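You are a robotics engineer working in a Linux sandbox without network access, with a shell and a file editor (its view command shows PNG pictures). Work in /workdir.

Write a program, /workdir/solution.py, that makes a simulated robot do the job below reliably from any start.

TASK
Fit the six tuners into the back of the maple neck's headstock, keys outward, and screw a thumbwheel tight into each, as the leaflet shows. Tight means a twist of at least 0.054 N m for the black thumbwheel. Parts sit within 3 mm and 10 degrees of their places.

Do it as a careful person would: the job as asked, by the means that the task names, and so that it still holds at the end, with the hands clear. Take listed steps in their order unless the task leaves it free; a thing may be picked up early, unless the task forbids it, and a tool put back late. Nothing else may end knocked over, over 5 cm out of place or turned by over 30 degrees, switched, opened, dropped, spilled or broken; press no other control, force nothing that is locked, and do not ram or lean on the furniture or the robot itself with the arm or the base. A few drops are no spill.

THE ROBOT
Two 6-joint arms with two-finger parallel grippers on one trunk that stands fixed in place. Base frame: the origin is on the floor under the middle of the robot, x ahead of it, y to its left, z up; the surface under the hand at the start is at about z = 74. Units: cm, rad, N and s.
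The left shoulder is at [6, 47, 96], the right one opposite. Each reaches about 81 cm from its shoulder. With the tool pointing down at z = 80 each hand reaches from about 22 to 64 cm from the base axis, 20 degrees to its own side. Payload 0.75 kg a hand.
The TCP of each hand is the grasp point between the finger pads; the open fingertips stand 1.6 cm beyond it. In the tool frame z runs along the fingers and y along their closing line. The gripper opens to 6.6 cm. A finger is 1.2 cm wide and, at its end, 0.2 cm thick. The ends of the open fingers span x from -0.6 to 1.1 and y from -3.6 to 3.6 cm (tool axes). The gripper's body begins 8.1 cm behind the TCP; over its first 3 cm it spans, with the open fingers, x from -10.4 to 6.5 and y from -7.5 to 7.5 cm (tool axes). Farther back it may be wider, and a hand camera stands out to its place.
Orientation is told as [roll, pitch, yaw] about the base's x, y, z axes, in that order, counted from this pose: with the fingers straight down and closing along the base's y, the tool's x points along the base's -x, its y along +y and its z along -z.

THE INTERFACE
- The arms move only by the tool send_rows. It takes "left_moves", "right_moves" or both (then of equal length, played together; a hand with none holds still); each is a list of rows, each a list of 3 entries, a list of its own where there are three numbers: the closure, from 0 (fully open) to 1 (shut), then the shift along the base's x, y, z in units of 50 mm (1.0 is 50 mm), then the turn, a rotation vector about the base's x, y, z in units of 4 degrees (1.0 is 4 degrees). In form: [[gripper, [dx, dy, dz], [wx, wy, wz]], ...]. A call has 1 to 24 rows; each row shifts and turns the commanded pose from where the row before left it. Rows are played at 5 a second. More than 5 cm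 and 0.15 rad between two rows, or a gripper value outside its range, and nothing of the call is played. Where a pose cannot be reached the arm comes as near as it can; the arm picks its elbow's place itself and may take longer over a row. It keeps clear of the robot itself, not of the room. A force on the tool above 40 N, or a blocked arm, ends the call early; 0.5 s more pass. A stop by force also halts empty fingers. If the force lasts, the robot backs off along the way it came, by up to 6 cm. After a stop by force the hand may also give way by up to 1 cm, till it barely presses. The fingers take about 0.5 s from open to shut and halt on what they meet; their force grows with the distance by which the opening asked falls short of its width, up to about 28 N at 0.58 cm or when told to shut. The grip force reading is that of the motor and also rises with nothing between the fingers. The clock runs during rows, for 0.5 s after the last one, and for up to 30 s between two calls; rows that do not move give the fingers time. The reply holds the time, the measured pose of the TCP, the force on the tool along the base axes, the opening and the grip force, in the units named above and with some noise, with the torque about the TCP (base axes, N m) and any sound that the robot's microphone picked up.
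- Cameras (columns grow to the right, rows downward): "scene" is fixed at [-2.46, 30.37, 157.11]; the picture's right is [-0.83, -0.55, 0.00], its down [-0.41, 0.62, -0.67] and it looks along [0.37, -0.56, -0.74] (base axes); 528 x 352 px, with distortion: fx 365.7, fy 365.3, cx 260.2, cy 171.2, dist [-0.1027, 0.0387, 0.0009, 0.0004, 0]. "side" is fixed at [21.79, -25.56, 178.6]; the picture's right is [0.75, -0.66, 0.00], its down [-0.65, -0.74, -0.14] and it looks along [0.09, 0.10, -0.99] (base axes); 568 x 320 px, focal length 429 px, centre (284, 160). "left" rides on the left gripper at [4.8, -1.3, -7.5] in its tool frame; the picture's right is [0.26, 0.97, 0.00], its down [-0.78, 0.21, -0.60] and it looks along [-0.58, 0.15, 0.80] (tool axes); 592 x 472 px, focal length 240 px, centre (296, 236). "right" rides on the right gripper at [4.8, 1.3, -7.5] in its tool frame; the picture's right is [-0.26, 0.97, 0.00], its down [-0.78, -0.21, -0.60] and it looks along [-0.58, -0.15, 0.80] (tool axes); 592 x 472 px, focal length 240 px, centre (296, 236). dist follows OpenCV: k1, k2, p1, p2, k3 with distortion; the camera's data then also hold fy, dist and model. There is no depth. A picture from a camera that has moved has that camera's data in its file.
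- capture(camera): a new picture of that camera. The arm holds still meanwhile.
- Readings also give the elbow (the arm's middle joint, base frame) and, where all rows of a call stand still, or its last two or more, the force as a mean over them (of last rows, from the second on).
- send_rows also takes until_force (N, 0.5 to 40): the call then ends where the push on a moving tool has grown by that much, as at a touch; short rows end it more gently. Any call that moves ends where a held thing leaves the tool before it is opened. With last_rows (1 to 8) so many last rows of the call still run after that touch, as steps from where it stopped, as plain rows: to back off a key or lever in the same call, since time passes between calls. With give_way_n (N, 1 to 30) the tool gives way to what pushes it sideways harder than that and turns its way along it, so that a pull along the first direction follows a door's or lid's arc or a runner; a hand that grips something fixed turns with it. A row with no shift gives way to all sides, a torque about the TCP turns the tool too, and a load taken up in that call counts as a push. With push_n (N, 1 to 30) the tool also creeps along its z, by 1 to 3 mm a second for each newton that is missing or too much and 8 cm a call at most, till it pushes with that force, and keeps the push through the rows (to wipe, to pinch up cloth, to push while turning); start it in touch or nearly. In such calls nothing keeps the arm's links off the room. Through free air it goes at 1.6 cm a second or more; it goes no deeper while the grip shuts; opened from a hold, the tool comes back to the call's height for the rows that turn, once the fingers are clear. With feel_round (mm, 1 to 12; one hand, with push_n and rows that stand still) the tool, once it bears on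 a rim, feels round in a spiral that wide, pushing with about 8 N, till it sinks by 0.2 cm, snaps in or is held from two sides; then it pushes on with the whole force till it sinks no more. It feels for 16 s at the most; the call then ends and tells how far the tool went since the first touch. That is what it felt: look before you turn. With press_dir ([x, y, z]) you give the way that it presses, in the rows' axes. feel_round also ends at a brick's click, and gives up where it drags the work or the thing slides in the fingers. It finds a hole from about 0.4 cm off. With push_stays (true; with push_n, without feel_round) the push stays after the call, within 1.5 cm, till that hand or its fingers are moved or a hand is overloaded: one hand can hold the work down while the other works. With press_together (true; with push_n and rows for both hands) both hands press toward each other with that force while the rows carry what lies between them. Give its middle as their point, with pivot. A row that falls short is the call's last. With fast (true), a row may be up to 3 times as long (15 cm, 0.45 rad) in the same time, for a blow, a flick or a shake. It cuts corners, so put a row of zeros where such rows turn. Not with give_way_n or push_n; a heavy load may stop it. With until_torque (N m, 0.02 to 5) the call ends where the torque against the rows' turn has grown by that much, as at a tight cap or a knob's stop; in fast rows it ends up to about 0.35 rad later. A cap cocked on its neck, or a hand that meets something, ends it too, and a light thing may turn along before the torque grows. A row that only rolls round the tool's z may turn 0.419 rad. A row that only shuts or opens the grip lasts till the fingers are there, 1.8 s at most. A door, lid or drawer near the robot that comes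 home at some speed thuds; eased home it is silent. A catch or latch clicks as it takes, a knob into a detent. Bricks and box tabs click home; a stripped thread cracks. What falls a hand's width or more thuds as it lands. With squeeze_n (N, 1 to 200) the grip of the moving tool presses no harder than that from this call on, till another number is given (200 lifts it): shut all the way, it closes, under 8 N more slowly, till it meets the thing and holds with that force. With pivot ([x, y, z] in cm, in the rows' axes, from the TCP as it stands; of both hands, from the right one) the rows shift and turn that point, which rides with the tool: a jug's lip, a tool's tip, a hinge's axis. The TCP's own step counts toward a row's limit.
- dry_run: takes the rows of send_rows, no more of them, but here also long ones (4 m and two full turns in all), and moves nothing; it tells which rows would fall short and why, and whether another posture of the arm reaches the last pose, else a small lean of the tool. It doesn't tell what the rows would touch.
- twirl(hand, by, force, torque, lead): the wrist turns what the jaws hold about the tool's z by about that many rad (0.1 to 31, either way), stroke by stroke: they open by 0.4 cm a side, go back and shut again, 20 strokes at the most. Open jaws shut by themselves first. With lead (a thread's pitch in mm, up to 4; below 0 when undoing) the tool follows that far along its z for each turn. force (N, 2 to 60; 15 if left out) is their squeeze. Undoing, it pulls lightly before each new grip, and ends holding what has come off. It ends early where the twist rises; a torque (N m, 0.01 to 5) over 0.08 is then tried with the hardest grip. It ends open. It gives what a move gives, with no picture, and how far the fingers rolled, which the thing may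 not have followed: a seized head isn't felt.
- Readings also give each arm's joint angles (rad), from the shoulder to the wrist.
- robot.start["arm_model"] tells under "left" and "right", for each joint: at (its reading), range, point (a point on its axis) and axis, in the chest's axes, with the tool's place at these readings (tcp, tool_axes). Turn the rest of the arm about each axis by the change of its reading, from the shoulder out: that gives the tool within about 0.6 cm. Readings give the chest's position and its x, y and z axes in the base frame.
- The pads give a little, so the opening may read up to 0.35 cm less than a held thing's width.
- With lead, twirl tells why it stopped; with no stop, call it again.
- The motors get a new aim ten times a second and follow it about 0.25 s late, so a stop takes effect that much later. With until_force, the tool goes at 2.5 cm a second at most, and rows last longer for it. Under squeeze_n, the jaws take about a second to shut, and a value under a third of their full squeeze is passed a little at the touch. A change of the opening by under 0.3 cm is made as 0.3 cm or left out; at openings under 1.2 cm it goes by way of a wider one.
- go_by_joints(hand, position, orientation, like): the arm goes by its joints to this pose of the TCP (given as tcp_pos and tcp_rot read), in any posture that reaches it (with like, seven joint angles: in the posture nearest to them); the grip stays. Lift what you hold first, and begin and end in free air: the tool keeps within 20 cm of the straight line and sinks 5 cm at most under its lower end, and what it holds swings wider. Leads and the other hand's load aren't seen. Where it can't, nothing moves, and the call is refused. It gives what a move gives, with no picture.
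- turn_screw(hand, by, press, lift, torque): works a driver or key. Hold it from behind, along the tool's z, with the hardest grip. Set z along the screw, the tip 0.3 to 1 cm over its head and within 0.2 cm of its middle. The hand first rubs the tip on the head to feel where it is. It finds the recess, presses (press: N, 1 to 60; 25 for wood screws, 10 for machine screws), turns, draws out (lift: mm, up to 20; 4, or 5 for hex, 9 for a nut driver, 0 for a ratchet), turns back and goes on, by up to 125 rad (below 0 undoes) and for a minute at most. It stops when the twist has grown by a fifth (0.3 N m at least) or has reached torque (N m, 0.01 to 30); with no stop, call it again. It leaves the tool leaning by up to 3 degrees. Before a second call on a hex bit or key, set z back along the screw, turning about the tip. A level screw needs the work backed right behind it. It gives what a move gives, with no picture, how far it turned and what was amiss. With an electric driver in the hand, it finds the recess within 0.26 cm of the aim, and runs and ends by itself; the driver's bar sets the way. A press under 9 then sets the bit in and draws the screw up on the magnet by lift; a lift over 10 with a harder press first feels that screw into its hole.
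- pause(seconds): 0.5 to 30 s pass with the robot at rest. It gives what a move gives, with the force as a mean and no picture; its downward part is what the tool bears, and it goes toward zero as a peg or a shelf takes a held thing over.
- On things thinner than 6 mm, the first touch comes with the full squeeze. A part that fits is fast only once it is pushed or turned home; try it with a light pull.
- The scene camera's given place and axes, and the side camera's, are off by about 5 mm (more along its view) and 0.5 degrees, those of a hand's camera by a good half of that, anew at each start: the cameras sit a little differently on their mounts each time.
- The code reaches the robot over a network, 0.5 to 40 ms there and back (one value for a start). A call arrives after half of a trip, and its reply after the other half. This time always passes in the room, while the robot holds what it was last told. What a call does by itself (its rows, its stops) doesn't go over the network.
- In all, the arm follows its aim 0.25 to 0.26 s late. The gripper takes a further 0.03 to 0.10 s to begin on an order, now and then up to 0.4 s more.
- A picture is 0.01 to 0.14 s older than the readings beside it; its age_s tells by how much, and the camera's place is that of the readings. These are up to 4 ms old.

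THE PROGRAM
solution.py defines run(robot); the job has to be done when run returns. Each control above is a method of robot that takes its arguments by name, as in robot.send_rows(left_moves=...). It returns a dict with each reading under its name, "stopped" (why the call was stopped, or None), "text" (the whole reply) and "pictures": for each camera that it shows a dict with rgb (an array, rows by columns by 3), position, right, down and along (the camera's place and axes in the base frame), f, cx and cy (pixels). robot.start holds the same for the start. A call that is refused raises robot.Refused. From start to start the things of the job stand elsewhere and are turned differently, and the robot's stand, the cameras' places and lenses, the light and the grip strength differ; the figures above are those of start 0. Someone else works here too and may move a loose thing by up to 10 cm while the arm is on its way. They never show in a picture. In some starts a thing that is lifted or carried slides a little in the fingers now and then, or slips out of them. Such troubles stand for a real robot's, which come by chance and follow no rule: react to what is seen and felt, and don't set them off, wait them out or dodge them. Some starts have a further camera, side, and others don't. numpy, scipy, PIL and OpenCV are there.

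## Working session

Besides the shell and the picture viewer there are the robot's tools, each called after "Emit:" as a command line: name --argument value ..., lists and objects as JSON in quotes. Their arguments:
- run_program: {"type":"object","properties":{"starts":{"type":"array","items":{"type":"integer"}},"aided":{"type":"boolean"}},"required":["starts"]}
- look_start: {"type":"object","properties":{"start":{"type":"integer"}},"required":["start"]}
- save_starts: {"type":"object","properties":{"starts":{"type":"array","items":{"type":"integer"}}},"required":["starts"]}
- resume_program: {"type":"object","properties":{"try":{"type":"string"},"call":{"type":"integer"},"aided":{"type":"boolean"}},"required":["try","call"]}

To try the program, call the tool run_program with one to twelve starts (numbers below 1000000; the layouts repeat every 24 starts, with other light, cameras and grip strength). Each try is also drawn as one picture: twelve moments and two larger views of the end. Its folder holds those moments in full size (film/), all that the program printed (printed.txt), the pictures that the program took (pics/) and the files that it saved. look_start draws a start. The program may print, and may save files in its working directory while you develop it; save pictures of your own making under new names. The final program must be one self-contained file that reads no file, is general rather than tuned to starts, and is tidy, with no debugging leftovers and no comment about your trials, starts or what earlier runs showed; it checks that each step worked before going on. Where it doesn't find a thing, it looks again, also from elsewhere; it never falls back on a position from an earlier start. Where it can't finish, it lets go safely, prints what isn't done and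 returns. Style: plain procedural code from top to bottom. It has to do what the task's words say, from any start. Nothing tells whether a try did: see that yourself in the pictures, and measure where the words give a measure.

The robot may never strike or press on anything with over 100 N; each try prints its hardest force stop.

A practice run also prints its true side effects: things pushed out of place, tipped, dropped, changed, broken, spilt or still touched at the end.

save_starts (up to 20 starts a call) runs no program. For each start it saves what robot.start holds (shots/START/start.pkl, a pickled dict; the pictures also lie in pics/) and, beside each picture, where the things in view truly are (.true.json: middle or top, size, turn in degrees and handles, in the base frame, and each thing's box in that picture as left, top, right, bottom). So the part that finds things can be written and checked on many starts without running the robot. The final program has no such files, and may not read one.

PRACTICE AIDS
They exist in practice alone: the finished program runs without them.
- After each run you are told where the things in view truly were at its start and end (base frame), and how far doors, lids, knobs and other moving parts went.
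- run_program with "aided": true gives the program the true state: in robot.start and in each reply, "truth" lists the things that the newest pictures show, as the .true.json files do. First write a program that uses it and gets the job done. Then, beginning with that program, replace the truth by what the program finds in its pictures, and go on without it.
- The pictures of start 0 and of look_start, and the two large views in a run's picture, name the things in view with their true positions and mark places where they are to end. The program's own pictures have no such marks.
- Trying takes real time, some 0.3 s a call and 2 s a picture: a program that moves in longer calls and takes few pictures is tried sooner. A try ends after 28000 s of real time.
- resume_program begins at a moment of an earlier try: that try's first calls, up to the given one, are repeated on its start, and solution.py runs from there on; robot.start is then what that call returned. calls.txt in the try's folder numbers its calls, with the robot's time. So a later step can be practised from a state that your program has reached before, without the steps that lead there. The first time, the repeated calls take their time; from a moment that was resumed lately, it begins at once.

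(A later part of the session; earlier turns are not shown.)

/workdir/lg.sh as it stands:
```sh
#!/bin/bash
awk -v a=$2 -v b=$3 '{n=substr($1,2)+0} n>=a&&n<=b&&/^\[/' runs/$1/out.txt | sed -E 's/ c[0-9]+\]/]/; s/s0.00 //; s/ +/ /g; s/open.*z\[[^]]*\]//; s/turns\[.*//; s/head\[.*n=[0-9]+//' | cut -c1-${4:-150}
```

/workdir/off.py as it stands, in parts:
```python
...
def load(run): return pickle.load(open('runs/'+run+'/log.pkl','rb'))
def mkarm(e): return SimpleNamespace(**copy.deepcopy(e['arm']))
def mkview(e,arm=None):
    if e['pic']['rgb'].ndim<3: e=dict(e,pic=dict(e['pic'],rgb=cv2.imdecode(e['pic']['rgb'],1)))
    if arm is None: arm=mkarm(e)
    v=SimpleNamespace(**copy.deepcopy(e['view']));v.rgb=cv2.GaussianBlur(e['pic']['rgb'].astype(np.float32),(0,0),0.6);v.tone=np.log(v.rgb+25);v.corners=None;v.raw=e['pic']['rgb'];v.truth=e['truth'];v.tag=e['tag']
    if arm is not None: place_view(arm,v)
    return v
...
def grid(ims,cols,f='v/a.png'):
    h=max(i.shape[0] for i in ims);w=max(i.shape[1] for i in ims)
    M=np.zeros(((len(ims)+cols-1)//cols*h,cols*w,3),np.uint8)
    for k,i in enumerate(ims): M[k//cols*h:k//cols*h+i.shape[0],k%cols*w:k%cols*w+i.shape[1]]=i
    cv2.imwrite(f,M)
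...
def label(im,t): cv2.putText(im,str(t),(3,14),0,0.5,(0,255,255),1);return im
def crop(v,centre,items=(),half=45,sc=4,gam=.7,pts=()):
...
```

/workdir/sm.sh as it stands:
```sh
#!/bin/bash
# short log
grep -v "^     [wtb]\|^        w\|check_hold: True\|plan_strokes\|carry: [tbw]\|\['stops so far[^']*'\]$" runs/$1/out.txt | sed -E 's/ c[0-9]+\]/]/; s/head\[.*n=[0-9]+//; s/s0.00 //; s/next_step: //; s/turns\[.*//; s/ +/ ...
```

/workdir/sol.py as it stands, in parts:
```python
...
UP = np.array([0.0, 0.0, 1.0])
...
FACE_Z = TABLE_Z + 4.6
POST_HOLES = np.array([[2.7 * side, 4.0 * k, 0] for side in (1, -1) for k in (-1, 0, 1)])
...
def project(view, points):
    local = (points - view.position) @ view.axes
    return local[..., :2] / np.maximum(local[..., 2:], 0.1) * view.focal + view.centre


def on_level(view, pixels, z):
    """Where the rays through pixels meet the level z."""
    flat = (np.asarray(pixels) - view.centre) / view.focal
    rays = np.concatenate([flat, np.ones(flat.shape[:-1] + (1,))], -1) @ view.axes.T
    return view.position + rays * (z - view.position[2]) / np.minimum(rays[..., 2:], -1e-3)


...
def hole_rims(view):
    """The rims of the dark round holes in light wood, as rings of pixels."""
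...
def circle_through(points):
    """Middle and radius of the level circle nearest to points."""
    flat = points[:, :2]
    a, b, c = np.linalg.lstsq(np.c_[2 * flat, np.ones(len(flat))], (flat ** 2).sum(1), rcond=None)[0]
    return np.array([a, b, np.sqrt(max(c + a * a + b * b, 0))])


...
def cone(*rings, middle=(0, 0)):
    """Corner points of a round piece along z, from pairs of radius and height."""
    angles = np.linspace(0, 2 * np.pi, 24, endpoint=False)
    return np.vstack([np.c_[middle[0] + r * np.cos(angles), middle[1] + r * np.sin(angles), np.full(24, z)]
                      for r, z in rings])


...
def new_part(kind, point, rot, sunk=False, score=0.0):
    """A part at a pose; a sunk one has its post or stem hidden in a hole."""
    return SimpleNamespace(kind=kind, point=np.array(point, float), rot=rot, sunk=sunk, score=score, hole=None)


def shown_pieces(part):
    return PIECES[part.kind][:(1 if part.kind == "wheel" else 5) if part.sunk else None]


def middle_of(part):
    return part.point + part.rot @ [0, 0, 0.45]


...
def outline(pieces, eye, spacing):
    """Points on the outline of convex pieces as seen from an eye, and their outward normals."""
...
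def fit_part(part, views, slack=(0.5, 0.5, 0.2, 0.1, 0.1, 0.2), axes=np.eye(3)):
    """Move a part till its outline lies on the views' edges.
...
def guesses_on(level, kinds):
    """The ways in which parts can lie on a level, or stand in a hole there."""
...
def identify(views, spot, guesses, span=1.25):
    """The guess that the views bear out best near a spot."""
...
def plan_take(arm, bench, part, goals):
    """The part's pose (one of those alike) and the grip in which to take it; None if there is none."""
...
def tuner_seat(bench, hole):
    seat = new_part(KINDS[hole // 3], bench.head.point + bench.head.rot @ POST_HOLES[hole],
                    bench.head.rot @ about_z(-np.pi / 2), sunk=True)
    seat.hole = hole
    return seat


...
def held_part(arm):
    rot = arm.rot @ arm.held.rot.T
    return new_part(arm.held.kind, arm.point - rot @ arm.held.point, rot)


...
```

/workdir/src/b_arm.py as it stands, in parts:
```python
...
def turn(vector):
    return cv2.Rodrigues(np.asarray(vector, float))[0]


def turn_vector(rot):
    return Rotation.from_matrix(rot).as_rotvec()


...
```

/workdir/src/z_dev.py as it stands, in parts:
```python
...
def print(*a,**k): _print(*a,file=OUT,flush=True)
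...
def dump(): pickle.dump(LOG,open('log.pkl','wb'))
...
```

```bash
cd /workdir; cat off.py; cat > t75.py <<'E'
from off import *
L=load('033_start98')
P=[e for e in L if e['kind']=='pic' and 80<e['n']<=91]
print([(e['n'],e['tag']) for e in P])
A=mkarm(P[-1]);views=[mkview(e,A) for e in P]
bench=P[0]['bench']
seat=tuner_seat(bench,2)
def pd(p): return f"{p.kind} {(p.point-seat.point).round(2)} {np.degrees(turn_vector(p.rot@seat.rot.T)).round(1)} s{p.score:.2f} sunk{p.sunk}"
t=fit_part(seat,views);print(pd(t))
t2=identify(views,middle_of(seat),guesses_on(FACE_Z,[seat.kind]));print(pd(t2))
print([ (t['name'],t['centre'],t['yaw'],t['tilt']) for t in P[-1]['truth'] if 'treble' in t['name']])
ims=[]
for v in views:
    im=v.rgb.clip(0,255).astype(np.uint8).copy();c=project(v,seat.point).astype(int)
    im=cv2.resize(im,None,fx=3,fy=3,interpolation=cv2.INTER_CUBIC)
    for p,col in ((t,(255,0,0)),(t2,(0,255,0))):
        pts,_=outline(shown_pieces(p),(v.position-p.point)@p.rot,.14)
        for x in project(v,p.point+pts@p.rot.T): cv2.circle(im,tuple(((x+.5)*3).astype(int).tolist()),1,col,-1)
    ims.append(cv2.getRectSubPix(im,(500,500),(float(c[0]*3),float(c[1]*3))))
cv2.imwrite('v/a.png',np.hstack(ims)[...,::-1])
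E
python3 t75.py
```

```text
import pickle,sys,copy,time
from sol import *
import sol
np.set_printoptions(precision=3,suppress=True,linewidth=200)
def load(run): return pickle.load(open('runs/'+run+'/log.pkl','rb'))
def mkarm(e): return SimpleNamespace(**copy.deepcopy(e['arm']))
def mkview(e,arm=None):
    if e['pic']['rgb'].ndim<3: e=dict(e,pic=dict(e['pic'],rgb=cv2.imdecode(e['pic']['rgb'],1)))
    if arm is None: arm=mkarm(e)
    v=SimpleNamespace(**copy.deepcopy(e['view']));v.rgb=cv2.GaussianBlur(e['pic']['rgb'].astype(np.float32),(0,0),0.6);v.tone=np.log(v.rgb+25);v.corners=None;v.raw=e['pic']['rgb'];v.truth=e['truth'];v.tag=e['tag']
    if arm is not None: place_view(arm,v)
    return v
def pics(L,*tags): return [e for e in L if e['kind']=='pic' and (not tags or e['tag'].startswith(tags))]
def grid(ims,cols,f='v/a.png'):
    h=max(i.shape[0] for i in ims);w=max(i.shape[1] for i in ims)
    M=np.zeros(((len(ims)+cols-1)//cols*h,cols*w,3),np.uint8)
    for k,i in enumerate(ims): M[k//cols*h:k//cols*h+i.shape[0],k%cols*w:k%cols*w+i.shape[1]]=i
    cv2.imwrite(f,M)
def bgr(v,gam=1): return np.ascontiguousarray((255*(v.raw[:,:,::-1]/255.)**gam).astype(np.uint8))
def label(im,t): cv2.putText(im,str(t),(3,14),0,0.5,(0,255,255),1);return im
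def crop(v,centre,items=(),half=45,sc=4,gam=.7,pts=()):
    cen=project(v,np.array(centre,float)).round().astype(int)
    im=cv2.getRectSubPix(bgr(v,gam),(2*half+1,2*half+1),(float(cen[0]),float(cen[1])))
    im=cv2.resize(im,None,fx=sc,fy=sc,interpolation=cv2.INTER_CUBIC)
    for X in items:
        P=(project(v,X)-cen+half+.5)*sc-.5
        cv2.polylines(im,[np.int32(cv2.convexHull(np.float32(P))*8)],True,(0,0,255),1,cv2.LINE_AA,3)
    for X in pts:
        for p in ((project(v,X)-cen+half+.5)*sc-.5).reshape(-1,2): cv2.circle(im,tuple(int(a) for a in p.round()),1,(0,0,255),-1)
    return im

def calibrated(L):
    P=pics(L,'head','find');arm=mkarm(P[-1]);arm.reading=None
    V=[mkview(e,arm) for e in P];obs=[(v,camera_over_headstock(v)) for v in V]
    nr=sol.note_reading;sol.note_reading=lambda *a:0
    head=calibrate(arm,[o for o in obs if o[1] is not None]);sol.note_reading=nr
    return arm,head
def cached(run):
    import os
    L=load(run);f=f'runs/{run}/cal.pkl'
    if not os.path.exists(f): pickle.dump(calibrated(L),open(f,'wb'))
    return (L,)+pickle.load(open(f,'rb'))
[(87, 'review'), (89, 'review'), (91, 'review')]
treble [ 0.32  0.02 -0.02] [-0.2  4.   4.9] s0.58 sunkTrue
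treble [ 0.33 -0.14  0.04] [-1.   4.1  8.5] s0.59 sunkTrue
[('treble side tuner', [37.0, -1.8, 75.3], 97.0, 90), ('treble side tuner', [54.9, 0.3, 76.6], -80.0, 0), ('treble side tuner', [68.6, -0.5, 78.1], -86.0, 9)]
```

View /workdir/v/a.png

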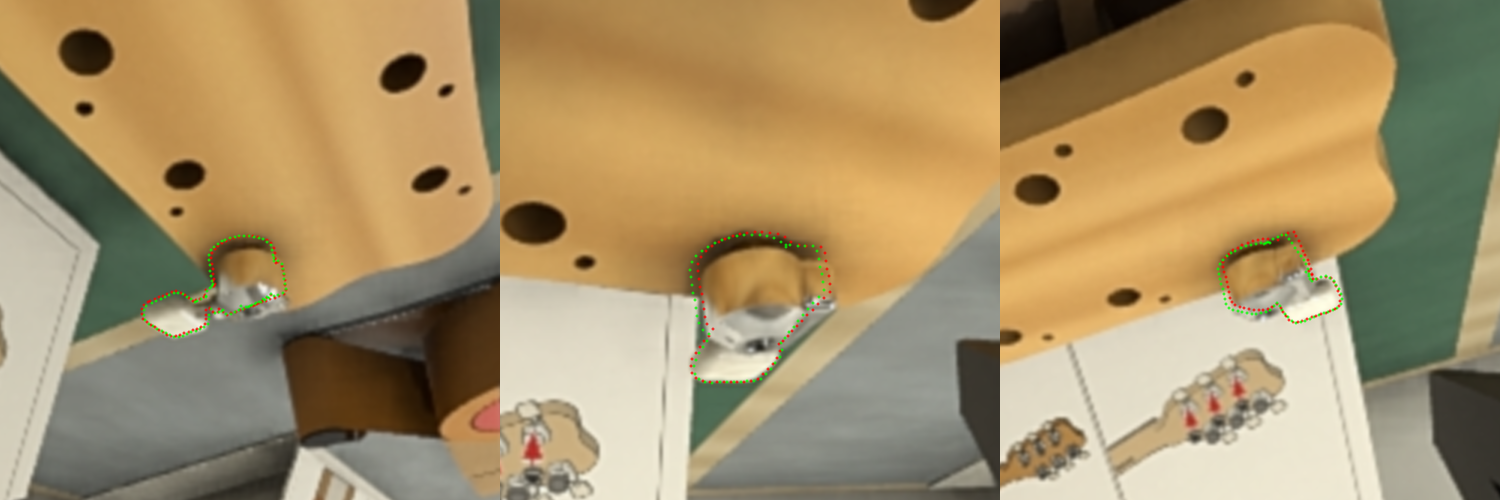

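```bash
cd /workdir; for r in runs/031* runs/032* runs/033*; do b=$(basename $r); ./sm.sh $b 140 | grep -B2 -A5 -E "review: [0-9] None" | sed "s/^/$b /" | cut -c1-170; done | head -70; cat t69.py
```

```text
031_start101    [68 145s] feel_for_hole: t[58.61 -0.96 79.06] y-91 t7 |true[-0.54 0.51 -0.22] y-73 t3
031_start101    [70 147s] insert: True off[0.05 0.13 0.54] t[58.53 -1.01 79.14] y-93 t1 |true[-0.42 0.55 -0.15] y-75 t3
031_start101    [80 161s] review: 2 None => 000000
031_start101    [86 173s] inspect: t*[58.38 -1.09 78.89] y-78 t8 s0.74 |true[-0.04 0.08 0.02] y-79 t9 n=12
031_start101    [98 190s] take: True w2.38 h53 l46 s6 open2.34 t[58.2 -1.06 81.98] y-78 t8 |true[ 0.05 -0.06 -0.06] y-79 t8
031_start101    [106 204s] feel_for_hole: t[58.45 -0.95 78.78] y-90 t1 |true[-0.03 -0.01 -0.11] y-92 t2
031_start101    [107 213s] feel_for_hole: t[58.78 -0.82 78.66] y-90 t3 |true[-0.07 -0.06 -0.03] y-93 t1
031_start101    [107 213s] insert: True off[0.3 0.33 0.06] t[58.78 -0.82 78.66] y-90 t3 |true[-0.07 -0.06 -0.03] y-93 t1
031_start106    [72 123s] feel_for_hole: t[57.31 -1.13 78.7 ] y-92 t3 |true[-0.3 0.21 -0.17] y-92 t10
031_start106    [72 123s] insert: True off[ 0.21 -0.06 0.1 ] t[57.31 -1.13 78.7 ] y-92 t3 |true[-0.3 0.21 -0.17] y-92 t10
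031_start106    [82 136s] review: 2 None => 000000
031_start106    [88 148s] inspect: t*[57.16 -1.05 78.87] y-91 t5 s0.62 |true[ 0.04 0.11 -0.05] y-91 t7 n=12
031_start106    [106 171s] take: False w2.38 h37 l36 s3 open3.6  => 000000
031_start106    [112 181s] inspect: t*[56.92 -1. 78.66] y-92 t1 s0.63 |true[ 0.01 0.08 -0.06] y-92 t0 n=12
031_start106    [118 192s] take: True w2.38 h34 l40 s1 open2.38 t[56.79 -1.16 81.16] y-92 t1 |true[0.25 0.14 0.15] y-94 t7
031_start106    [121 196s] move_to: FAILED off[0.35 0.22 1.35]
031_start106 --
031_start106    [123 224s] feel_for_hole: t[57.18 -0.95 78.82] y-90 t2 |true[-0.14 -0.34 0.24] y-102 t2
031_start106    [125 227s] insert: True off[0.28 0.28 1.23] t[57.38 -0.79 79.83] y-94 t1 |true[-0.16 -0.29 0.24] y-106 t2
031_start106    [135 238s] review: 2 None => 000000
031_start106    [141 248s] inspect: t*[57.58 -0.75 79.56] y-105 t18 s0.64 |true[-0.03 -0.04 0.05] y-104 t19 n=12
031_start106    [151 265s] take: True w1.85 h76 l45 s14 open1.82 t[57.45 -0.92 82.16] y-105 t18 |true[-0.01 0.04 0.06] y-106 t17
031_start106    [166 285s] feel_for_hole: t[57.19 -0.97 78.48] y-89 t2 |true[-0.15 -0.03 0.18] y-94 t0
031_start106    [166 285s] insert: True off[ 0.09 0.1 -0.12] t[57.19 -0.97 78.48] y-89 t2 |true[-0.15 -0.03 0.18] y-94 t0
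031_start106    [176 299s] review: 2 t*[57.05 -0.98 78.69] y-93 t1 s0.69 |true[ 0.07 0.08 -0.1 ] y-93 t0 => 001000
031_start119    [104 178s] feel_for_hole: t[56.93 -4.91 78.67] y-90 t4 |true[-0.39 0.11 -0.17] y-90 t10
031_start119    [104 178s] insert: True off[0.41 0.07 0.07] t[56.93 -4.91 78.67] y-90 t4 |true[-0.39 0.11 -0.17] y-90 t10
031_start119    [114 191s] review: 1 None => 001000
031_start119    [120 201s] inspect: t*[56.74 -4.87 78.82] y-90 t9 s0.83 |true[0.02 0.05 0.1 ] y-91 t9 n=11
031_start119    [127 212s] take: True w2.24 h-5 l37 s-3 open2.23 t[56.56 -4.8 81.81] y-90 t9 |true[0. 0.07 0.13] y-90 t9
031_start119    [138 234s] feel_for_hole: t[56.53 -4.88 78.48] y-90 t3 |true[-0.1 0.1 0.03] y-90 t1
031_start119    [138 234s] insert: True off[-0.11 0.01 -0.12] t[56.53 -4.88 78.48] y-90 t3 |true[-0.1 0.1 0.03] y-90 t1
031_start119    [148 247s] review: 1 t*[56.43 -4.85 78.61] y-90 t2 s0.70 |true[ 0.04 0.05 -0.01] y-90 t0 => 011000
033_start108    [123 185s] insert: False off[0.44 0.27 2.51] t[56.44 -4.08 81.11] y-90 t1 |true[0.3 0.02 0.36] y-90 t10
033_start108    [130 198s] lay_down: t[44.83 -4.83 76.49] y-90 t0 s1.00 |true[-0.99 -0.13 -1.09] y-88 t64
033_start108    [138 207s] review: 1 None => 001000
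033_start108    [144 217s] inspect: t[43.67 -4.55 75.33] y-88 t64 s0.73 |true[ 0.08 -0.03 -0.07] y-88 t64 n=11
033_start108    [152 234s] take: True w1.85 h-39 l11 flip s-7 open1.77 t[43.56 -4.4 76.9 ] y-88 t63 |true[0.19 0.11 0.07] y-88 t64
033_start108    [166 270s] feel_for_hole: t[56.11 -4.47 78.49] y-85 t3 |true[-0.03 0.07 0.18] y-86 t0
033_start108    [166 270s] insert: True off[ 0.12 -0.12 -0.11] t[56.11 -4.47 78.49] y-85 t3 |true[-0.03 0.07 0.18] y-86 t0
033_start108    [177 285s] review: 1 t*[56.06 -4.38 78.72] y-90 t1 s0.71 |true[ 0.09 0.01 -0.1 ] y-90 t0 => 011000
033_start110    [81 134s] feel_for_hole: t[57.7 -1.04 78.65] y-90 t4 |true[-0.15 0.61 0.39] y-72 t10
033_start110    [81 134s] insert: True off[-0.11 -0.15 0.05] t[57.7 -1.04 78.65] y-90 t4 |true[-0.15 0.61 0.39] y-72 t10
033_start110    [92 150s] review: 2 None => 000000
033_start110    [98 162s] inspect: t*[57.87 -0.96 78.72] y-71 t8 s0.66 |true[-0.03 0.06 0.1 ] y-71 t9 n=12
033_start110    [107 177s] take: True w2.38 h56 l48 s3 open2.38 t[57.85 -0.94 81.87] y-71 t8 |true[ 0.09 -0.07 0.05] y-76 t8
033_start110    [115 196s] feel_for_hole: t[57.85 -0.91 78.43] y-90 t4 |true[-0.01 -0.13 0.18] y-94 t0
033_start110    [115 196s] insert: True off[ 0.04 -0.01 -0.17] t[57.85 -0.91 78.43] y-90 t4 |true[-0.01 -0.13 0.18] y-94 t0
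033_start110    [125 209s] review: 2 t*[57.92 -0.9 78.62] y-93 t1 s0.72 |true[ 0.01 -0.02 -0.03] y-94 t0 => 001000
033_start98    [80 131s] feel_for_hole: t[67.1 -0.96 78.55] y-88 t5 |true[-0.17 -0.21 0.33] y-96 t8
033_start98    [80 131s] insert: True off[-0.21 -0.16 -0.05] t[67.1 -0.96 78.55] y-88 t5 |true[-0.17 -0.21 0.33] y-96 t8
033_start98    [91 148s] review: 2 None => 000000
033_start98    [97 160s] inspect: t*[53.83 -0.25 77.16] y-80 t0 s0.77 |true[-0.28 -0.11 0.04] y-80 t0 n=12
033_start98    [115 185s] take: True w2.38 h45 l60 s-0 open2.42 t[53.88 -0.42 80.22] y-80 t0 |true[-0.24 -0.12 0.09] y-81 t0
033_start98    [129 202s] move_to: FAILED off[ 0.26 -0.02 0.75]
033_start98    [129 202s] insert: False off[ 0.27 -0.01 3.7 ] t[67.76 -0.69 82.3 ] y-90 t1 |true[-0.32 -0.41 -0.21] y-110 t13
033_start98    [131 203s] check_hold: False open1.75 at[ 1.05 -0.33 0.44] hold[-0.36 -0.09 1.12] z[-0.5 0.72 -0.49] t[67.65 -0.59 82.53] y-90 t0 |true[-0.3
from off import *
import glob,os
for run in sys.argv[1:]:
  for f in sorted(glob.glob(f'runs/{run}*/log.pkl')):
    L=[e for e in pickle.load(open(f,'rb')) if e['kind']=='go'];o=[]
    for a,b in zip(L,L[1:]):
        if b['tag']!='feel_for_hole' or b['arm']['held'].kind=='wheel': continue
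        A,B=mkarm(a),mkarm(b);X=about_z(np.radians(bearing(A,A.point)));m=(B.point-A.point)@X;p=held_part(B)
        t=min(b['truth'],key=lambda t:np.linalg.norm(t['centre']-p.point-p.rot@[-.4,1.45*(1 if p.kind=='treble' else -1),-.6]))
        o.append(f"{b['n']}:w{A.held.width}l{np.degrees(np.arccos(-A.rot[2,2])):.0f} r{m[0]:.2f} s{m[1]:.2f} h{p.point[2]-FACE_Z:.1f} {b['t']-a['t']:.0f}s t{t['tilt']}")
    print(f[5:-8],' | '.join(o))
```

```bash
cd /workdir; grep -h "review: " runs/031*/out.txt runs/033*/out.txt | grep -E "t[1-9][0-9]*$" | sed -E 's/head\[.*n=[0-9]+//' | awk '{print}' | grep -vE "\] y-?[0-9]+ t[12]$" | head -30; python3 - <<'E'
import pickle,glob,re
for f in sorted(glob.glob('/workdir/runs/03[13]*/log.pkl')):
    L=pickle.load(open(f,'rb'));M=[e for e in L if e['kind']=='mark']
    print(f.split('/')[-2],len(M),L[-1].get('n'),L[-2].get('t'))
E
```

```text
[137 212s c1] review: 2  t*[67.47 -0.76 78.63] y-89 t4 s0.65 |true[-0.28 -0.18  0.15] y-89 t6
031_start101 37 1488 2792.7
031_start102 28 1289 2508.7
031_start104 26 1160 2377.8
031_start106 32 1456 2903.9
031_start107 28 1248 2535.7
031_start111 30 1349 2748.3
031_start117 31 1339 2723.3
031_start119 28 1293 2534.7
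033_start100 32 1391 2716.0
033_start103 30 1843 3431.5
033_start108 34 1515 2902.9
033_start110 37 1537 3150.5
033_start113 28 1323 2604.0
033_start114 30 1358 2745.6
033_start116 33 1450 2852.9
033_start98 15 554 861.5
```

```bash
cd /workdir; cat > t76.py <<'E'
from off import *
L=load('033_start98')
e=[e for e in L if e['kind']=='mark' and e['n']==91][0]
A=mkarm(e);bench=e['bench']
seat=tuner_seat(bench,2)
def pd(p): return f"{p.kind} {(p.point-seat.point).round(2)} {np.degrees(turn_vector(p.rot@seat.rot.T)).round(1)} s{p.score:.2f} sunk{p.sunk}"
for p in bench.loose:
    if p.kind=='treble':
        r=plan_take(A,bench,p,[seat]);print(pd(p),r and (r[1].width,r[3]))
print(bench.head.point)
E
python3 t76.py
```

```text
treble [-13.64   0.46  -1.43] [ 0.9  0.2 10.2] s0.69 sunkTrue (2.38, np.float64(56.92853033636864))
treble [-29.82   0.7   -3.21] [-77.2  58.7 -70.6] s0.66 sunkFalse None
treble [ 0.16 -0.25  0.03] [-0.8  4.2  9.4] s0.58 sunkTrue None
[64.793 -4.68  78.6  ]
```

```bash
cd /workdir; cat > t77.py <<'E'
from off import *
import glob,collections
C=collections.Counter()
for f in sorted(glob.glob('runs/033*/log.pkl')):
    L=pickle.load(open(f,'rb'));P=[e for e in L if e['kind']=='pic' and e['tag']=='review'][:24]
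    o=[]
    for k in range(0,len(P)-2,3):
        G=P[k:k+3];A=mkarm(G[-1]);V=[mkview(e,A) for e in G]
        nxt=[e for e in L if e['kind']=='mark' and e['n']>=G[-1]['n']][0];bench=nxt['bench']
        t0=time.time();circ=[np.array([circle_through(on_level(v,r,FACE_Z)) for r in hole_rims(v)]+[[0,0,0]]) for v in V]
        s=''
        for h in range(6):
            seat=tuner_seat(bench,h)
            n=sum(np.linalg.norm(c-[*seat.point[:2],.493],axis=1).min()<.35 for c in circ)
            occ=any('tuner' in t['name'] and np.linalg.norm(np.array(t['centre'])[:2]+nxt['d'][:2]-seat.point[:2]-(seat.rot@[-.4,1.45*(1 if h<3 else -1),0])[:2])<1.2 and t['centre'][2]>77.5 for e in G for t in e['truth'])
            s+=('x' if occ else 'o')+str(n);C[occ,n]+=1
        o.append(s)
    print(f[5:-8],' '.join(o))
print(C)
E
python3 t77.py
```

```text
033_start100 o2o3x0o1o1o1 o3x0x0o1o1o1 x0x0x0o2o2o1 x0x0x0o1o3x0 x0x0x0o2x0x0 x0x0x0x0x0x0 x0x0x0x0x0x0 x0x0x0x0x0x0
033_start103 o3o3x0o1o2o3 o3x0x0o2o3o2 x0x0x0o2o2o2 x0x0x0o2o3x0 x0x0x0o3x0x0 x0x0x0x0x0x0 x0x0x0x0x0x0 x0x0x0x0x0x0
033_start108 o2o3x0o1o0o2 o2o3x0o1o1o2 o3x0x0o1o1o2 x0x0x0o1o2o1 x0x0x0o1o3x0 x0x0x0o2x0x0 x0x0x0x0x0x0 x0x0x0x0x0x0
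033_start110 o2o3x0o1o1o1 o2o3x0o1o1o1 o3x0x0o1o0o1 x0x0x0o1o1o1 x0x0x0o1o3x0 x0x0x0o2x0x0 x0x0x0x0x0x0 x0x0x0x0x0x0
033_start113 o2o3x0o1o1o2 o3x0x0o1o1o2 x0x0x0o1o0o0 x0x0x0o1o3x0 x0x0x0o2x0x0 x0x0x0x0x0x0 x0x0x0x0x0x0 x0x0x0x0x0x0
033_start114 o2o3x0o1o1o0 o3x0x0o1o1o1 x0x0x0o1o1o1 x0x0x0o1o3x0 x0x0x0o2x0x0 x0x0x0x0x0x0 x0x0x0x0x0x0 x0x0x0x0x0x0
033_start116 o2o3x0o1o1o2 o3x0x0o1o1o1 x0x0x0o1o2o1 x0x0x0o1o3x0 x0x0x0o2x0x0 x0x0x0x0x0x0 x0x0x0x0x0x0 x0x0x0x0x0x0
033_start98 o3o3x0o1o2o3 o3o3x0o1o2o3 o3x0x0o2o2o3
Counter({(True, np.int64(0)): 225, (False, np.int64(1)): 54, (False, np.int64(2)): 35, (False, np.int64(3)): 35, (False, np.int64(0)): 5})
```

```bash
cd /workdir; ./lg.sh 033_start108 90 131 200; cat > t78.py <<'E'
from off import *
L=load(sys.argv[1]);a,b=int(sys.argv[2]),int(sys.argv[3])
ims=[]
for i,e in enumerate(L):
    if e['kind']=='pic' and a<=e['n']<=b and e['arm']['held'] is not None:
        A=mkarm(e);v=mkview(e,A);nx=[x for x in L[i+1:] if 'arm' in x][0];A.held=nx['arm']['held']
        if A.held is None: continue
        p=held_part(A);pts,_=outline(shown_pieces(p),(v.position-p.point)@p.rot,.14)
        h=e['bench'].head;rim=np.vstack([h.point+h.rot@x+cone((.493,0)) for x in POST_HOLES])
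        ims.append(label(crop(v,p.point-UP*.8,pts=[p.point+pts@p.rot.T,rim],half=75,sc=3),e['n']))
grid(ims[:6],3)
E
python3 t78.py 033_start108 95 125
```

```text
[92 149s] take: True w2.24 h1 l35 s1 open2.23 t[ 37.98 -10.65 80.32] y-90 t0 |true[-0.03 -0.01 -0.03] y-90 t0
[93 149s] check_hold: True  t[ 38. -10.66 80.29] y-89 t3 |true[-0.08 -0.01 -0.07] y-90 t0
[95 153s] check_hold: True  t[55.92 -4.4 81.69] y-90 t15 |true[0.33 0.06 0.26] y-91 t6
[97 157s] check_hold: True  t[55.84 -4.19 81.44] y-90 t0 |true[0.31 0.03 0.36] y-91 t9
[97 157s] carry: t*[56. -4.35 78.6 ] y-90 t0 hole1 h0 l47 s0
[99 160s] move_to: FAILED off[0.26 0.24 1.29]
[99 160s] insert: False off[0.28 0.25 2.53] t[56.27 -4.1 81.13] y-90 t1 |true[ 0.26 -0.07 0.34] y-91 t10
[101 161s] check_hold: True  t[56.04 -4.29 81.48] y-90 t1 |true[0.3 0.03 0.29] y-91 t9
[101 161s] carry: t*[56. -4.35 78.6 ] y-90 t0 hole1 h0 l47 s0
[107 168s] move_to: FAILED off[0.13 0.4 1.27]
[107 168s] insert: False off[0.14 0.41 2.51] t[56.14 -3.94 81.11] y-90 t1 |true[ 0.3 -0.02 0.37] y-90 t9
[109 170s] check_hold: True  t[55.84 -4.07 81.22] y-90 t1 |true[0.3 0.02 0.28] y-91 t9
[109 170s] carry: t*[56. -4.35 78.6 ] y-90 t0 hole1 h-0 l47 s-1
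[111 173s] move_to: FAILED off[0.41 0.15 1.29]
[111 173s] insert: False off[0.42 0.17 2.53] t[56.42 -4.18 81.13] y-90 t1 |true[0.22 0.03 0.34] y-90 t10
[113 175s] check_hold: True  t[56.26 -4.18 81.47] y-90 t1 |true[0.28 0.03 0.31] y-91 t9
[113 175s] carry: t*[56. -4.35 78.6 ] y-90 t0 hole1 h-0 l47 s-1
[123 185s] move_to: FAILED off[0.43 0.26 1.27]
[123 185s] insert: False off[0.44 0.27 2.51] t[56.44 -4.08 81.11] y-90 t1 |true[0.3 0.02 0.36] y-90 t10
[130 198s] lay_down: t[44.83 -4.83 76.49] y-90 t0 s1.00 |true[-0.99 -0.13 -1.09] y-88 t64
```

View /workdir/v/a.png

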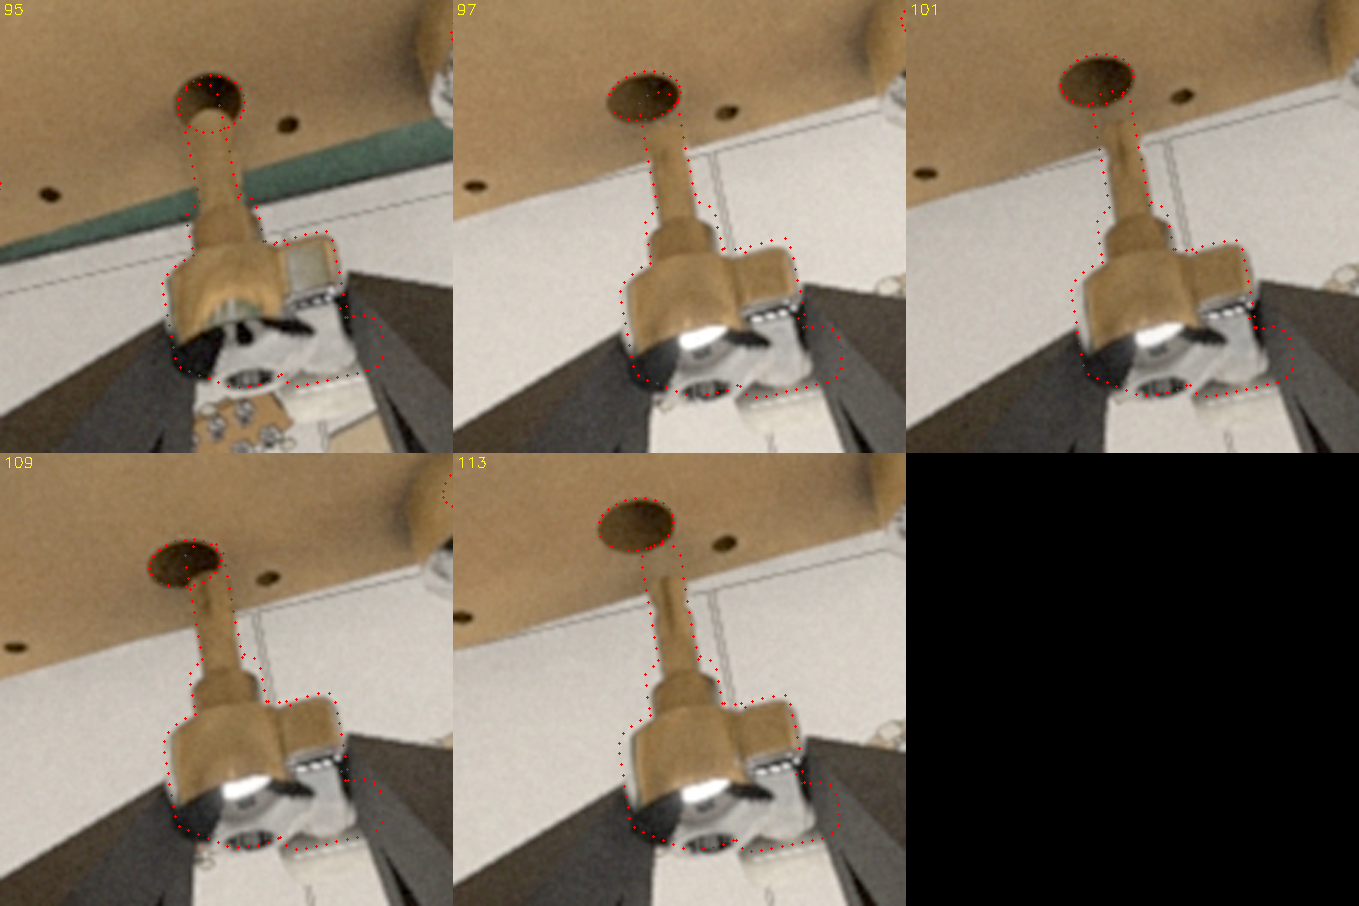

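```bash
cd /workdir; cat > t79.py <<'E'
from off import *
L=load(sys.argv[1]);ns=[int(x) for x in sys.argv[2:]]
for i,e in enumerate(L):
    if e['kind']=='pic' and e['n'] in ns:
        arm=mkarm(e);view=mkview(e,arm);part=held_part(arm);d=[x for x in L if x['kind']=='mark'][0]['d']
        cen=lambda p:p.point+p.rot@[-.4,1.45*(1 if p.kind=='treble' else -1),-.6]
        t=min(e['truth'],key=lambda t:np.linalg.norm(t['centre']-cen(part)))
        print(e['n'],t['centre'],t['tilt'],d)
        for x, z, pivot in [(0, 0, 0)] + [(x, z, pivot) for x in (-0.4, 0, 0.4) for z in (0, 0.4) for pivot in (-0.3, 0, 0.3)]:
            swing = turn(pivot * arm.rot[:, 1])
            guess = new_part(part.kind, arm.point + arm.rot @ [x, 0, z] + swing @ (part.point - arm.point), swing @ part.rot)
            f=fit_part(guess, [view], (0.25, 0.08, 0.25, 0.05, 0.15, 0.08), arm.rot)
            print('  ',x,z,pivot,f"{f.score:.2f} {f.score-0.2*np.linalg.norm([x,z,pivot]):.2f}",(t['centre']+d-cen(f)).round(2),np.degrees(turn_vector(f.rot@part.rot.T)@arm.rot).round(0))
E
python3 t79.py 033_start108 95 97
```

```text
95 [58.5, -4.6, 81.0] 6 [-1.004  0.649  0.   ]
   0 0 0 0.66 0.66 [-0.05  0.08 -0.13] [ 0.  1. -1.]
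   -0.4 0 -0.3 0.33 0.23 [-0.88  0.08 -0.76] [ -0. -13.   1.]
   -0.4 0 0 0.46 0.38 [-0.42  0.09 -0.25] [-0.  6.  1.]
   -0.4 0 0.3 0.54 0.44 [0.08 0.07 0.03] [-1. 24.  2.]
   -0.4 0.4 -0.3 0.46 0.33 [-0.91  0.04 -0.42] [ -1. -21.  -1.]
   -0.4 0.4 0 0.43 0.32 [-0.65  0.08  0.07] [ 0. -0. -0.]
   -0.4 0.4 0.3 0.51 0.39 [-0.18  0.07  0.32] [-0. 20.  1.]
   0 0 -0.3 0.54 0.48 [-0.45  0.07 -0.45] [  0. -13.  -1.]
   0 0 0 0.66 0.66 [-0.05  0.08 -0.13] [ 0.  1. -1.]
   0 0 0.3 0.75 0.69 [0.31 0.05 0.23] [ 0. 15.  0.]
   0 0.4 -0.3 0.50 0.40 [-0.78  0.05 -0.3 ] [ -0. -16.  -1.]
   0 0.4 0 0.68 0.60 [-0.29  0.12  0.2 ] [0. 4. 1.]
   0 0.4 0.3 0.66 0.56 [0.13 0.07 0.49] [-0. 17.  1.]
   0.4 0 -0.3 0.55 0.45 [-0.13  0.03 -0.25] [  0. -15.  -1.]
   0.4 0 0 0.51 0.43 [ 0.22  0.06 -0.02] [ 0. -4. -1.]
   0.4 0 0.3 0.64 0.54 [0.5  0.05 0.22] [-0. 13.  1.]
   0.4 0.4 -0.3 0.52 0.39 [-0.35  0.07  0.12] [  0. -14.  -1.]
   0.4 0.4 0 0.56 0.44 [-0.1   0.09  0.33] [ 1. -4.  1.]
   0.4 0.4 0.3 0.56 0.43 [0.57 0.03 0.92] [-0. 21. -1.]
97 [58.6, -4.4, 81.2] 9 [-1.004  0.649  0.   ]
   0 0 0 0.78 0.78 [0.24 0.05 0.31] [-0. -1.  0.]
   -0.4 0 -0.3 0.65 0.55 [-0.2   0.1  -0.13] [  1. -16.  -1.]
   -0.4 0 0 0.84 0.76 [0.08 0.09 0.23] [ 1. -4.  0.]
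   -0.4 0 0.3 0.52 0.42 [0.59 0.03 0.48] [-1. 20.  1.]
   -0.4 0.4 -0.3 0.67 0.55 [-0.52  0.14  0.1 ] [  1. -14.  -1.]
   -0.4 0.4 0 0.80 0.69 [-0.15  0.08  0.41] [ 1. -1. -1.]
   -0.4 0.4 0.3 0.59 0.46 [0.33 0.04 0.81] [-0. 20.  1.]
   0 0 -0.3 0.78 0.72 [-0.08  0.11  0.05] [  1. -11.  -0.]
   0 0 0 0.78 0.78 [0.24 0.05 0.31] [-0. -1.  0.]
   0 0 0.3 0.62 0.56 [0.66 0.02 0.53] [-0. 11.  1.]
   0 0.4 -0.3 0.53 0.43 [-0.34  0.13  0.25] [  2. -15.  -0.]
   0 0.4 0 0.71 0.63 [-0.01  0.07  0.48] [ 0.  1. -0.]
   0 0.4 0.3 0.59 0.49 [0.49 0.03 0.94] [-0. 17.  1.]
   0.4 0 -0.3 0.45 0.35 [0.21 0.08 0.22] [  1. -19.  -0.]
   0.4 0 0 0.46 0.38 [0.49 0.04 0.49] [-0. -1.  0.]
   0.4 0 0.3 0.47 0.37 [1.   0.02 0.81] [-1. 19.  2.]
   0.4 0.4 -0.3 0.48 0.35 [-0.06  0.07  0.6 ] [  1. -17.  -1.]
   0.4 0.4 0 0.44 0.32 [0.37 0.01 1.15] [-0.  3. -0.]
   0.4 0.4 0.3 0.38 0.25 [0.77 0.02 1.22] [-0. 13.  0.]
```

```bash
cd /workdir; cat > t80.py <<'E'
from off import *
import glob
R=[]
for f in sorted(glob.glob('runs/03[013]*/log.pkl')):
    L=pickle.load(open(f,'rb'));M=[x for x in L if x['kind']=='mark']
    if not M: continue
    d=M[0]['d']
    for e in L:
        if e['kind']=='pic' and e['tag']=='carry' and e['arm']['held'] is not None and e['truth']:
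            arm=mkarm(e)
            if abs(arm.opening-arm.held.width)>.35: continue
            view=mkview(e,arm);part=held_part(arm)
            cen=lambda p:p.point+(p.rot@[-.4,1.45*(1 if p.kind=='treble' else -1),-.6] if p.kind!='wheel' else 0)
            t=min(e['truth'],key=lambda t:np.linalg.norm(t['centre']+d-cen(part)));F=[]
            for x, z, pivot in [(0, 0, 0)] + [(x, z, pivot) for x in (-0.4, 0, 0.4) for z in (0, 0.4) for pivot in (-0.3, 0, 0.3)]:
                swing = turn(pivot * arm.rot[:, 1])
                guess = new_part(part.kind, arm.point + arm.rot @ [x, 0, z] + swing @ (part.point - arm.point), swing @ part.rot)
                g=fit_part(guess, [view], (0.25, 0.08, 0.25, 0.05, 0.15, 0.08), arm.rot)
                F.append((g.score,np.linalg.norm([x,z,pivot]),np.linalg.norm(t['centre']+d-cen(g)),np.degrees(np.arccos(g.rot[2,2]))-t['tilt'],x,z,pivot))
                if F[0][0]>.75: break
            R.append((f[5:-8],e['n'],part.kind,arm.held.width,np.array(F)))
pickle.dump(R,open('holds.pkl','wb'))
print(len(R))
for run,n,k,w,F in R:
    b=(F[:,0]-.2*F[:,1]).argmax()
    if F[b,1]>0: print(run,n,k,w,f"zero s{F[0,0]:.2f} e{F[0,2]:.2f} t{F[0,3]:.0f} | best s{F[b,0]:.2f} e{F[b,2]:.2f} t{F[b,3]:.0f}",F[b,4:])
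E
time python3 t80.py
```

```text
242
033_start108 95 treble 2.24 zero s0.66 e0.16 t-5 | best s0.75 e0.39 t9 [0.  0.  0.3]
033_start108 342 bass 0.5 zero s0.36 e0.23 t3 | best s0.49 e0.70 t18 [0.4 0.  0.3]
033_start108 367 bass 1.85 zero s0.65 e0.84 t4 | best s0.84 e0.57 t1 [0.4 0.  0. ]
033_start110 57 treble 2.38 zero s0.41 e0.73 t-12 | best s0.49 e0.48 t2 [ 0.   0.  -0.3]
033_start110 71 treble 2.38 zero s0.56 e1.13 t-29 | best s0.64 e0.80 t-15 [0.  0.  0.3]
033_start110 75 treble 2.38 zero s0.61 e0.83 t-14 | best s0.78 e0.60 t-0 [0.  0.  0.3]
033_start110 167 treble 1.85 zero s0.57 e0.04 t-1 | best s0.68 e0.48 t15 [ 0.   0.  -0.3]
033_start110 169 treble 1.85 zero s0.48 e0.57 t-23 | best s0.62 e0.19 t-24 [0.4 0.  0. ]
033_start110 189 treble 1.85 zero s0.41 e1.42 t-66 | best s0.52 e1.70 t-52 [ 0.   0.  -0.3]
033_start116 399 wheel 1.8 zero s0.62 e0.10 t-12 | best s0.88 e0.74 t6 [-0.4  0.4 -0.3]
033_start116 1217 wheel 1.8 zero s0.69 e0.17 t-1 | best s0.78 e0.13 t-16 [0.  0.  0.3]
real	0m17.661s
user	0m16.284s
sys	0m1.170s
```

```bash
cd /workdir; for r in runs/033*; do b=$(basename $r); grep -E "insert: False" -B2 $r/out.txt | grep -E "insert|check_hold" | sed -E 's/ c[0-9]+\]/]/; s/s0.00 //; s/ +/ /g; s/open.*z\[[^]]*\]//' | sed "s/^/$b /" | grep -v "108 \[\(9\|1[0-2]\)" | cut -c1-170; done; ./lg.sh 033_start110 50 275 150 | grep -v check_hold | tail -32
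```

```text
033_start103 [1082 1888s] check_hold: True  w[67.03 -9.05 81.77] y-150 t1 |true[-0.13 0.03 0.13] y-151 t2
033_start103 [1092 1899s] insert: False off[0.13 0.26 0.5 ] w[67.02 -8.55 80.8 ] y-150 t1 |true[-0.02 0.02 0.1 ] y-151 t2
033_start108 [408 711s] check_hold: True  w[55.82 -0.49 81.53] y-130 t1 |true[-0.02 0.03 0.17] y13 t2
033_start108 [418 722s] insert: False off[0.18 0.09 0.27] w[56.19 -0.25 80.57] y-130 t0 |true[0.01 0. 0.13] y13 t4
033_start110 [69 109s] insert: False off[0.49 0.31 2.61] t[40.31 -5.61 79.72] y-90 t2 |true[-1.16 0.2 0.05] y-71 t31
033_start110 [187 365s] insert: False off[0.85 0.33 0.59] t[40.67 -5.59 77.7 ] y-94 t2 |true[-0.05 -1.23 0.66] y-91 t68
033_start113 [181 320s] insert: False off[0.15 0.45 2.52] b[51.72 0.46 81.12] y-89 t1 |true[0.01 0.07 0.1 ] y-90 t1
033_start113 [632 1227s] check_hold: True  w[57.45 -7.47 81.76] y-130 t0 |true[-0.08 -0.01 0.04] y152 t2
033_start113 [635 1232s] insert: False off[0.26 0.18 0.35] w[57.89 -7.18 80.65] y-130 t1 |true[-0.01 -0. 0.05] y152 t2
033_start113 [637 1233s] check_hold: True  w[57.76 -7.3 81.38] y-130 t0 |true[0.02 0.02 0.12] y152 t2
033_start113 [647 1244s] insert: False off[0.22 0.27 0.32] w[57.81 -7.09 80.62] y-130 t1 |true[-0.03 0.01 0.08] y152 t1
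033_start113 [649 1245s] check_hold: True  w[57.75 -7.19 81.38] y-130 t1 |true[0.03 0.01 0.12] y152 t2
033_start113 [652 1249s] insert: False off[0.3 0.19 0.49] w[57.81 -7.34 80.79] y-130 t1 |true[-0.03 0.06 0.11] y152 t2
033_start113 [654 1251s] check_hold: True  w[57.79 -7.45 81.5 ] y-130 t1 |true[-0.11 -0.03 0.1 ] y152 t2
033_start113 [663 1260s] insert: False off[0.24 0.09 0.45] w[57.74 -7.44 80.75] y-130 t1 |true[-0.07 0.05 0.15] y152 t4
033_start98 [129 202s] insert: False off[ 0.27 -0.01 3.7 ] t[67.76 -0.69 82.3 ] y-90 t1 |true[-0.32 -0.41 -0.21] y-110 t13
[115 196s] insert: True off[ 0.04 -0.01 -0.17] t[57.85 -0.91 78.43] y-90 t4 |true[-0.01 -0.13 0.18] y-94 t0
[125 209s] review: 2  t*[57.92 -0.9 78.62] y-93 t1 s0.72 |true[ 0.01 -0.02 -0.03] y-94 t0
[125 209s] next_step: MARK 001000 
[131 222s] inspect: t[ 31.09 -18.02 75.45] y-103 t90 s0.73 |true[0.05 0.14 0.04] y-105 t90 n=11
[139 238s] take: True w0.5 h-124 l1 s-1 open0.45 t[ 31.12 -18.03 76.83] y-103 t90 |true[ 0.02 0.06 -0.04] y-105 t90
[143 244s] carry: t[ 32.58 -38.1 75.4 ] y-21 t90 h96 l0 s0
[148 252s] lay_down: t[ 32.69 -38.06 75.21] y-22 t90 s1.00 |true[ 0. -0.03 0.25] y-20 t90
[148 252s] next_step: MARK 001000 
[154 266s] inspect: t[ 32.91 -38.17 75.4 ] y-29 t91 s0.72 |true[-0.22 0.08 0.02] y-20 t90 n=11
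[163 286s] take: True w1.85 h80 l42 flip s-10 open1.78 t[ 32.82 -38.19 76.77] y-28 t91 |true[-0.12 0.1 -0.05] y-29 t91
[169 300s] carry: t*[39.82 -5.92 77.11] y-90 t0 h89 l32 s-0
[184 329s] feel_for_hole: t[39.73 -5.91 77.91] y-85 t2 |true[ 0.26 -1.22 0.76] y-98 t64
[185 347s] feel_for_hole: t[39.97 -5.84 77.8 ] y-85 t4 |true[ 0.21 -1.32 0.63] y-92 t65
[186 364s] feel_for_hole: t[40.35 -5.87 77.7 ] y-85 t3 |true[ 0.24 -1.29 0.65] y-83 t66
[187 365s] insert: False off[0.85 0.33 0.59] t[40.67 -5.59 77.7 ] y-94 t2 |true[-0.05 -1.23 0.66] y-91 t68
[193 373s] carry: t*[39.82 -5.92 77.11] y-90 t0 h92 l15 s0
[201 393s] feel_for_hole: t[39.92 -5.71 77.74] y-92 t2 |true[ 0.11 -1.54 0.92] y-93 t83
[202 410s] feel_for_hole: t[39.68 -5.52 77.78] y-94 t4 |true[ 0.12 -1.59 0.83] y-97 t81
[203 428s] feel_for_hole: t[39.49 -5.81 77.7 ] y-95 t3 |true[ 0.11 -1.48 0.72] y-95 t72
[204 429s] insert: True off[-0.07 0.33 0.62] t[39.75 -5.59 77.72] y-93 t1 |true[ 0.09 -1.53 0.77] y-84 t74
[215 443s] inspect: t[40.03 -5.79 78.45] y139 t91 s0.77 |true[0.04 0.05 0.02] y-60 t90 n=11
[215 443s] next_step: MARK 001000 
[221 457s] inspect: t[40.02 -5.83 78.47] y165 t90 s0.75 |true[0.05 0.07 0. ] y-60 t90 n=11
[230 473s] take: True w0.68 h-15 l1 s-0 open0.59 t[40.11 -5.76 80.1 ] y173 t90 |true[-0.04 0. 0.06] y-161 t90
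[234 480s] carry: t[ 30.64 -35.69 75.4 ] y159 t90 h-20 l12 s0
[239 487s] lay_down: t[ 30.77 -35.58 75.39] y161 t90 s1.00 |true[0.05 0.07 0.07] y160 t90
[239 487s] next_step: MARK 001000 
[245 500s] inspect: t[ 30.86 -35.54 75.44] y147 t92 s0.74 |true[-0.04 0.03 0. ] y160 t90 n=11
[259 524s] take: True w1.85 h-100 l43 flip s-9 open1.78 t[ 30.91 -35.5 76.76] y150 t92 |true[ 0.01 -0.01 -0.02] y162 t90
[263 531s] carry: t*[57.81 -4.9 78.6 ] y-90 t0 hole1 h90 l49 s0
[269 552s] feel_for_hole: t[57.97 -4.82 78.65] y-89 t1 |true[ 0.09 -0.02 -0.07] y-89 t0
[269 552s] insert: True off[0.16 0.08 0.05] t[57.97 -4.82 78.65] y-89 t1 |true[ 0.09 -0.02 -0.07] y-89 t0
```

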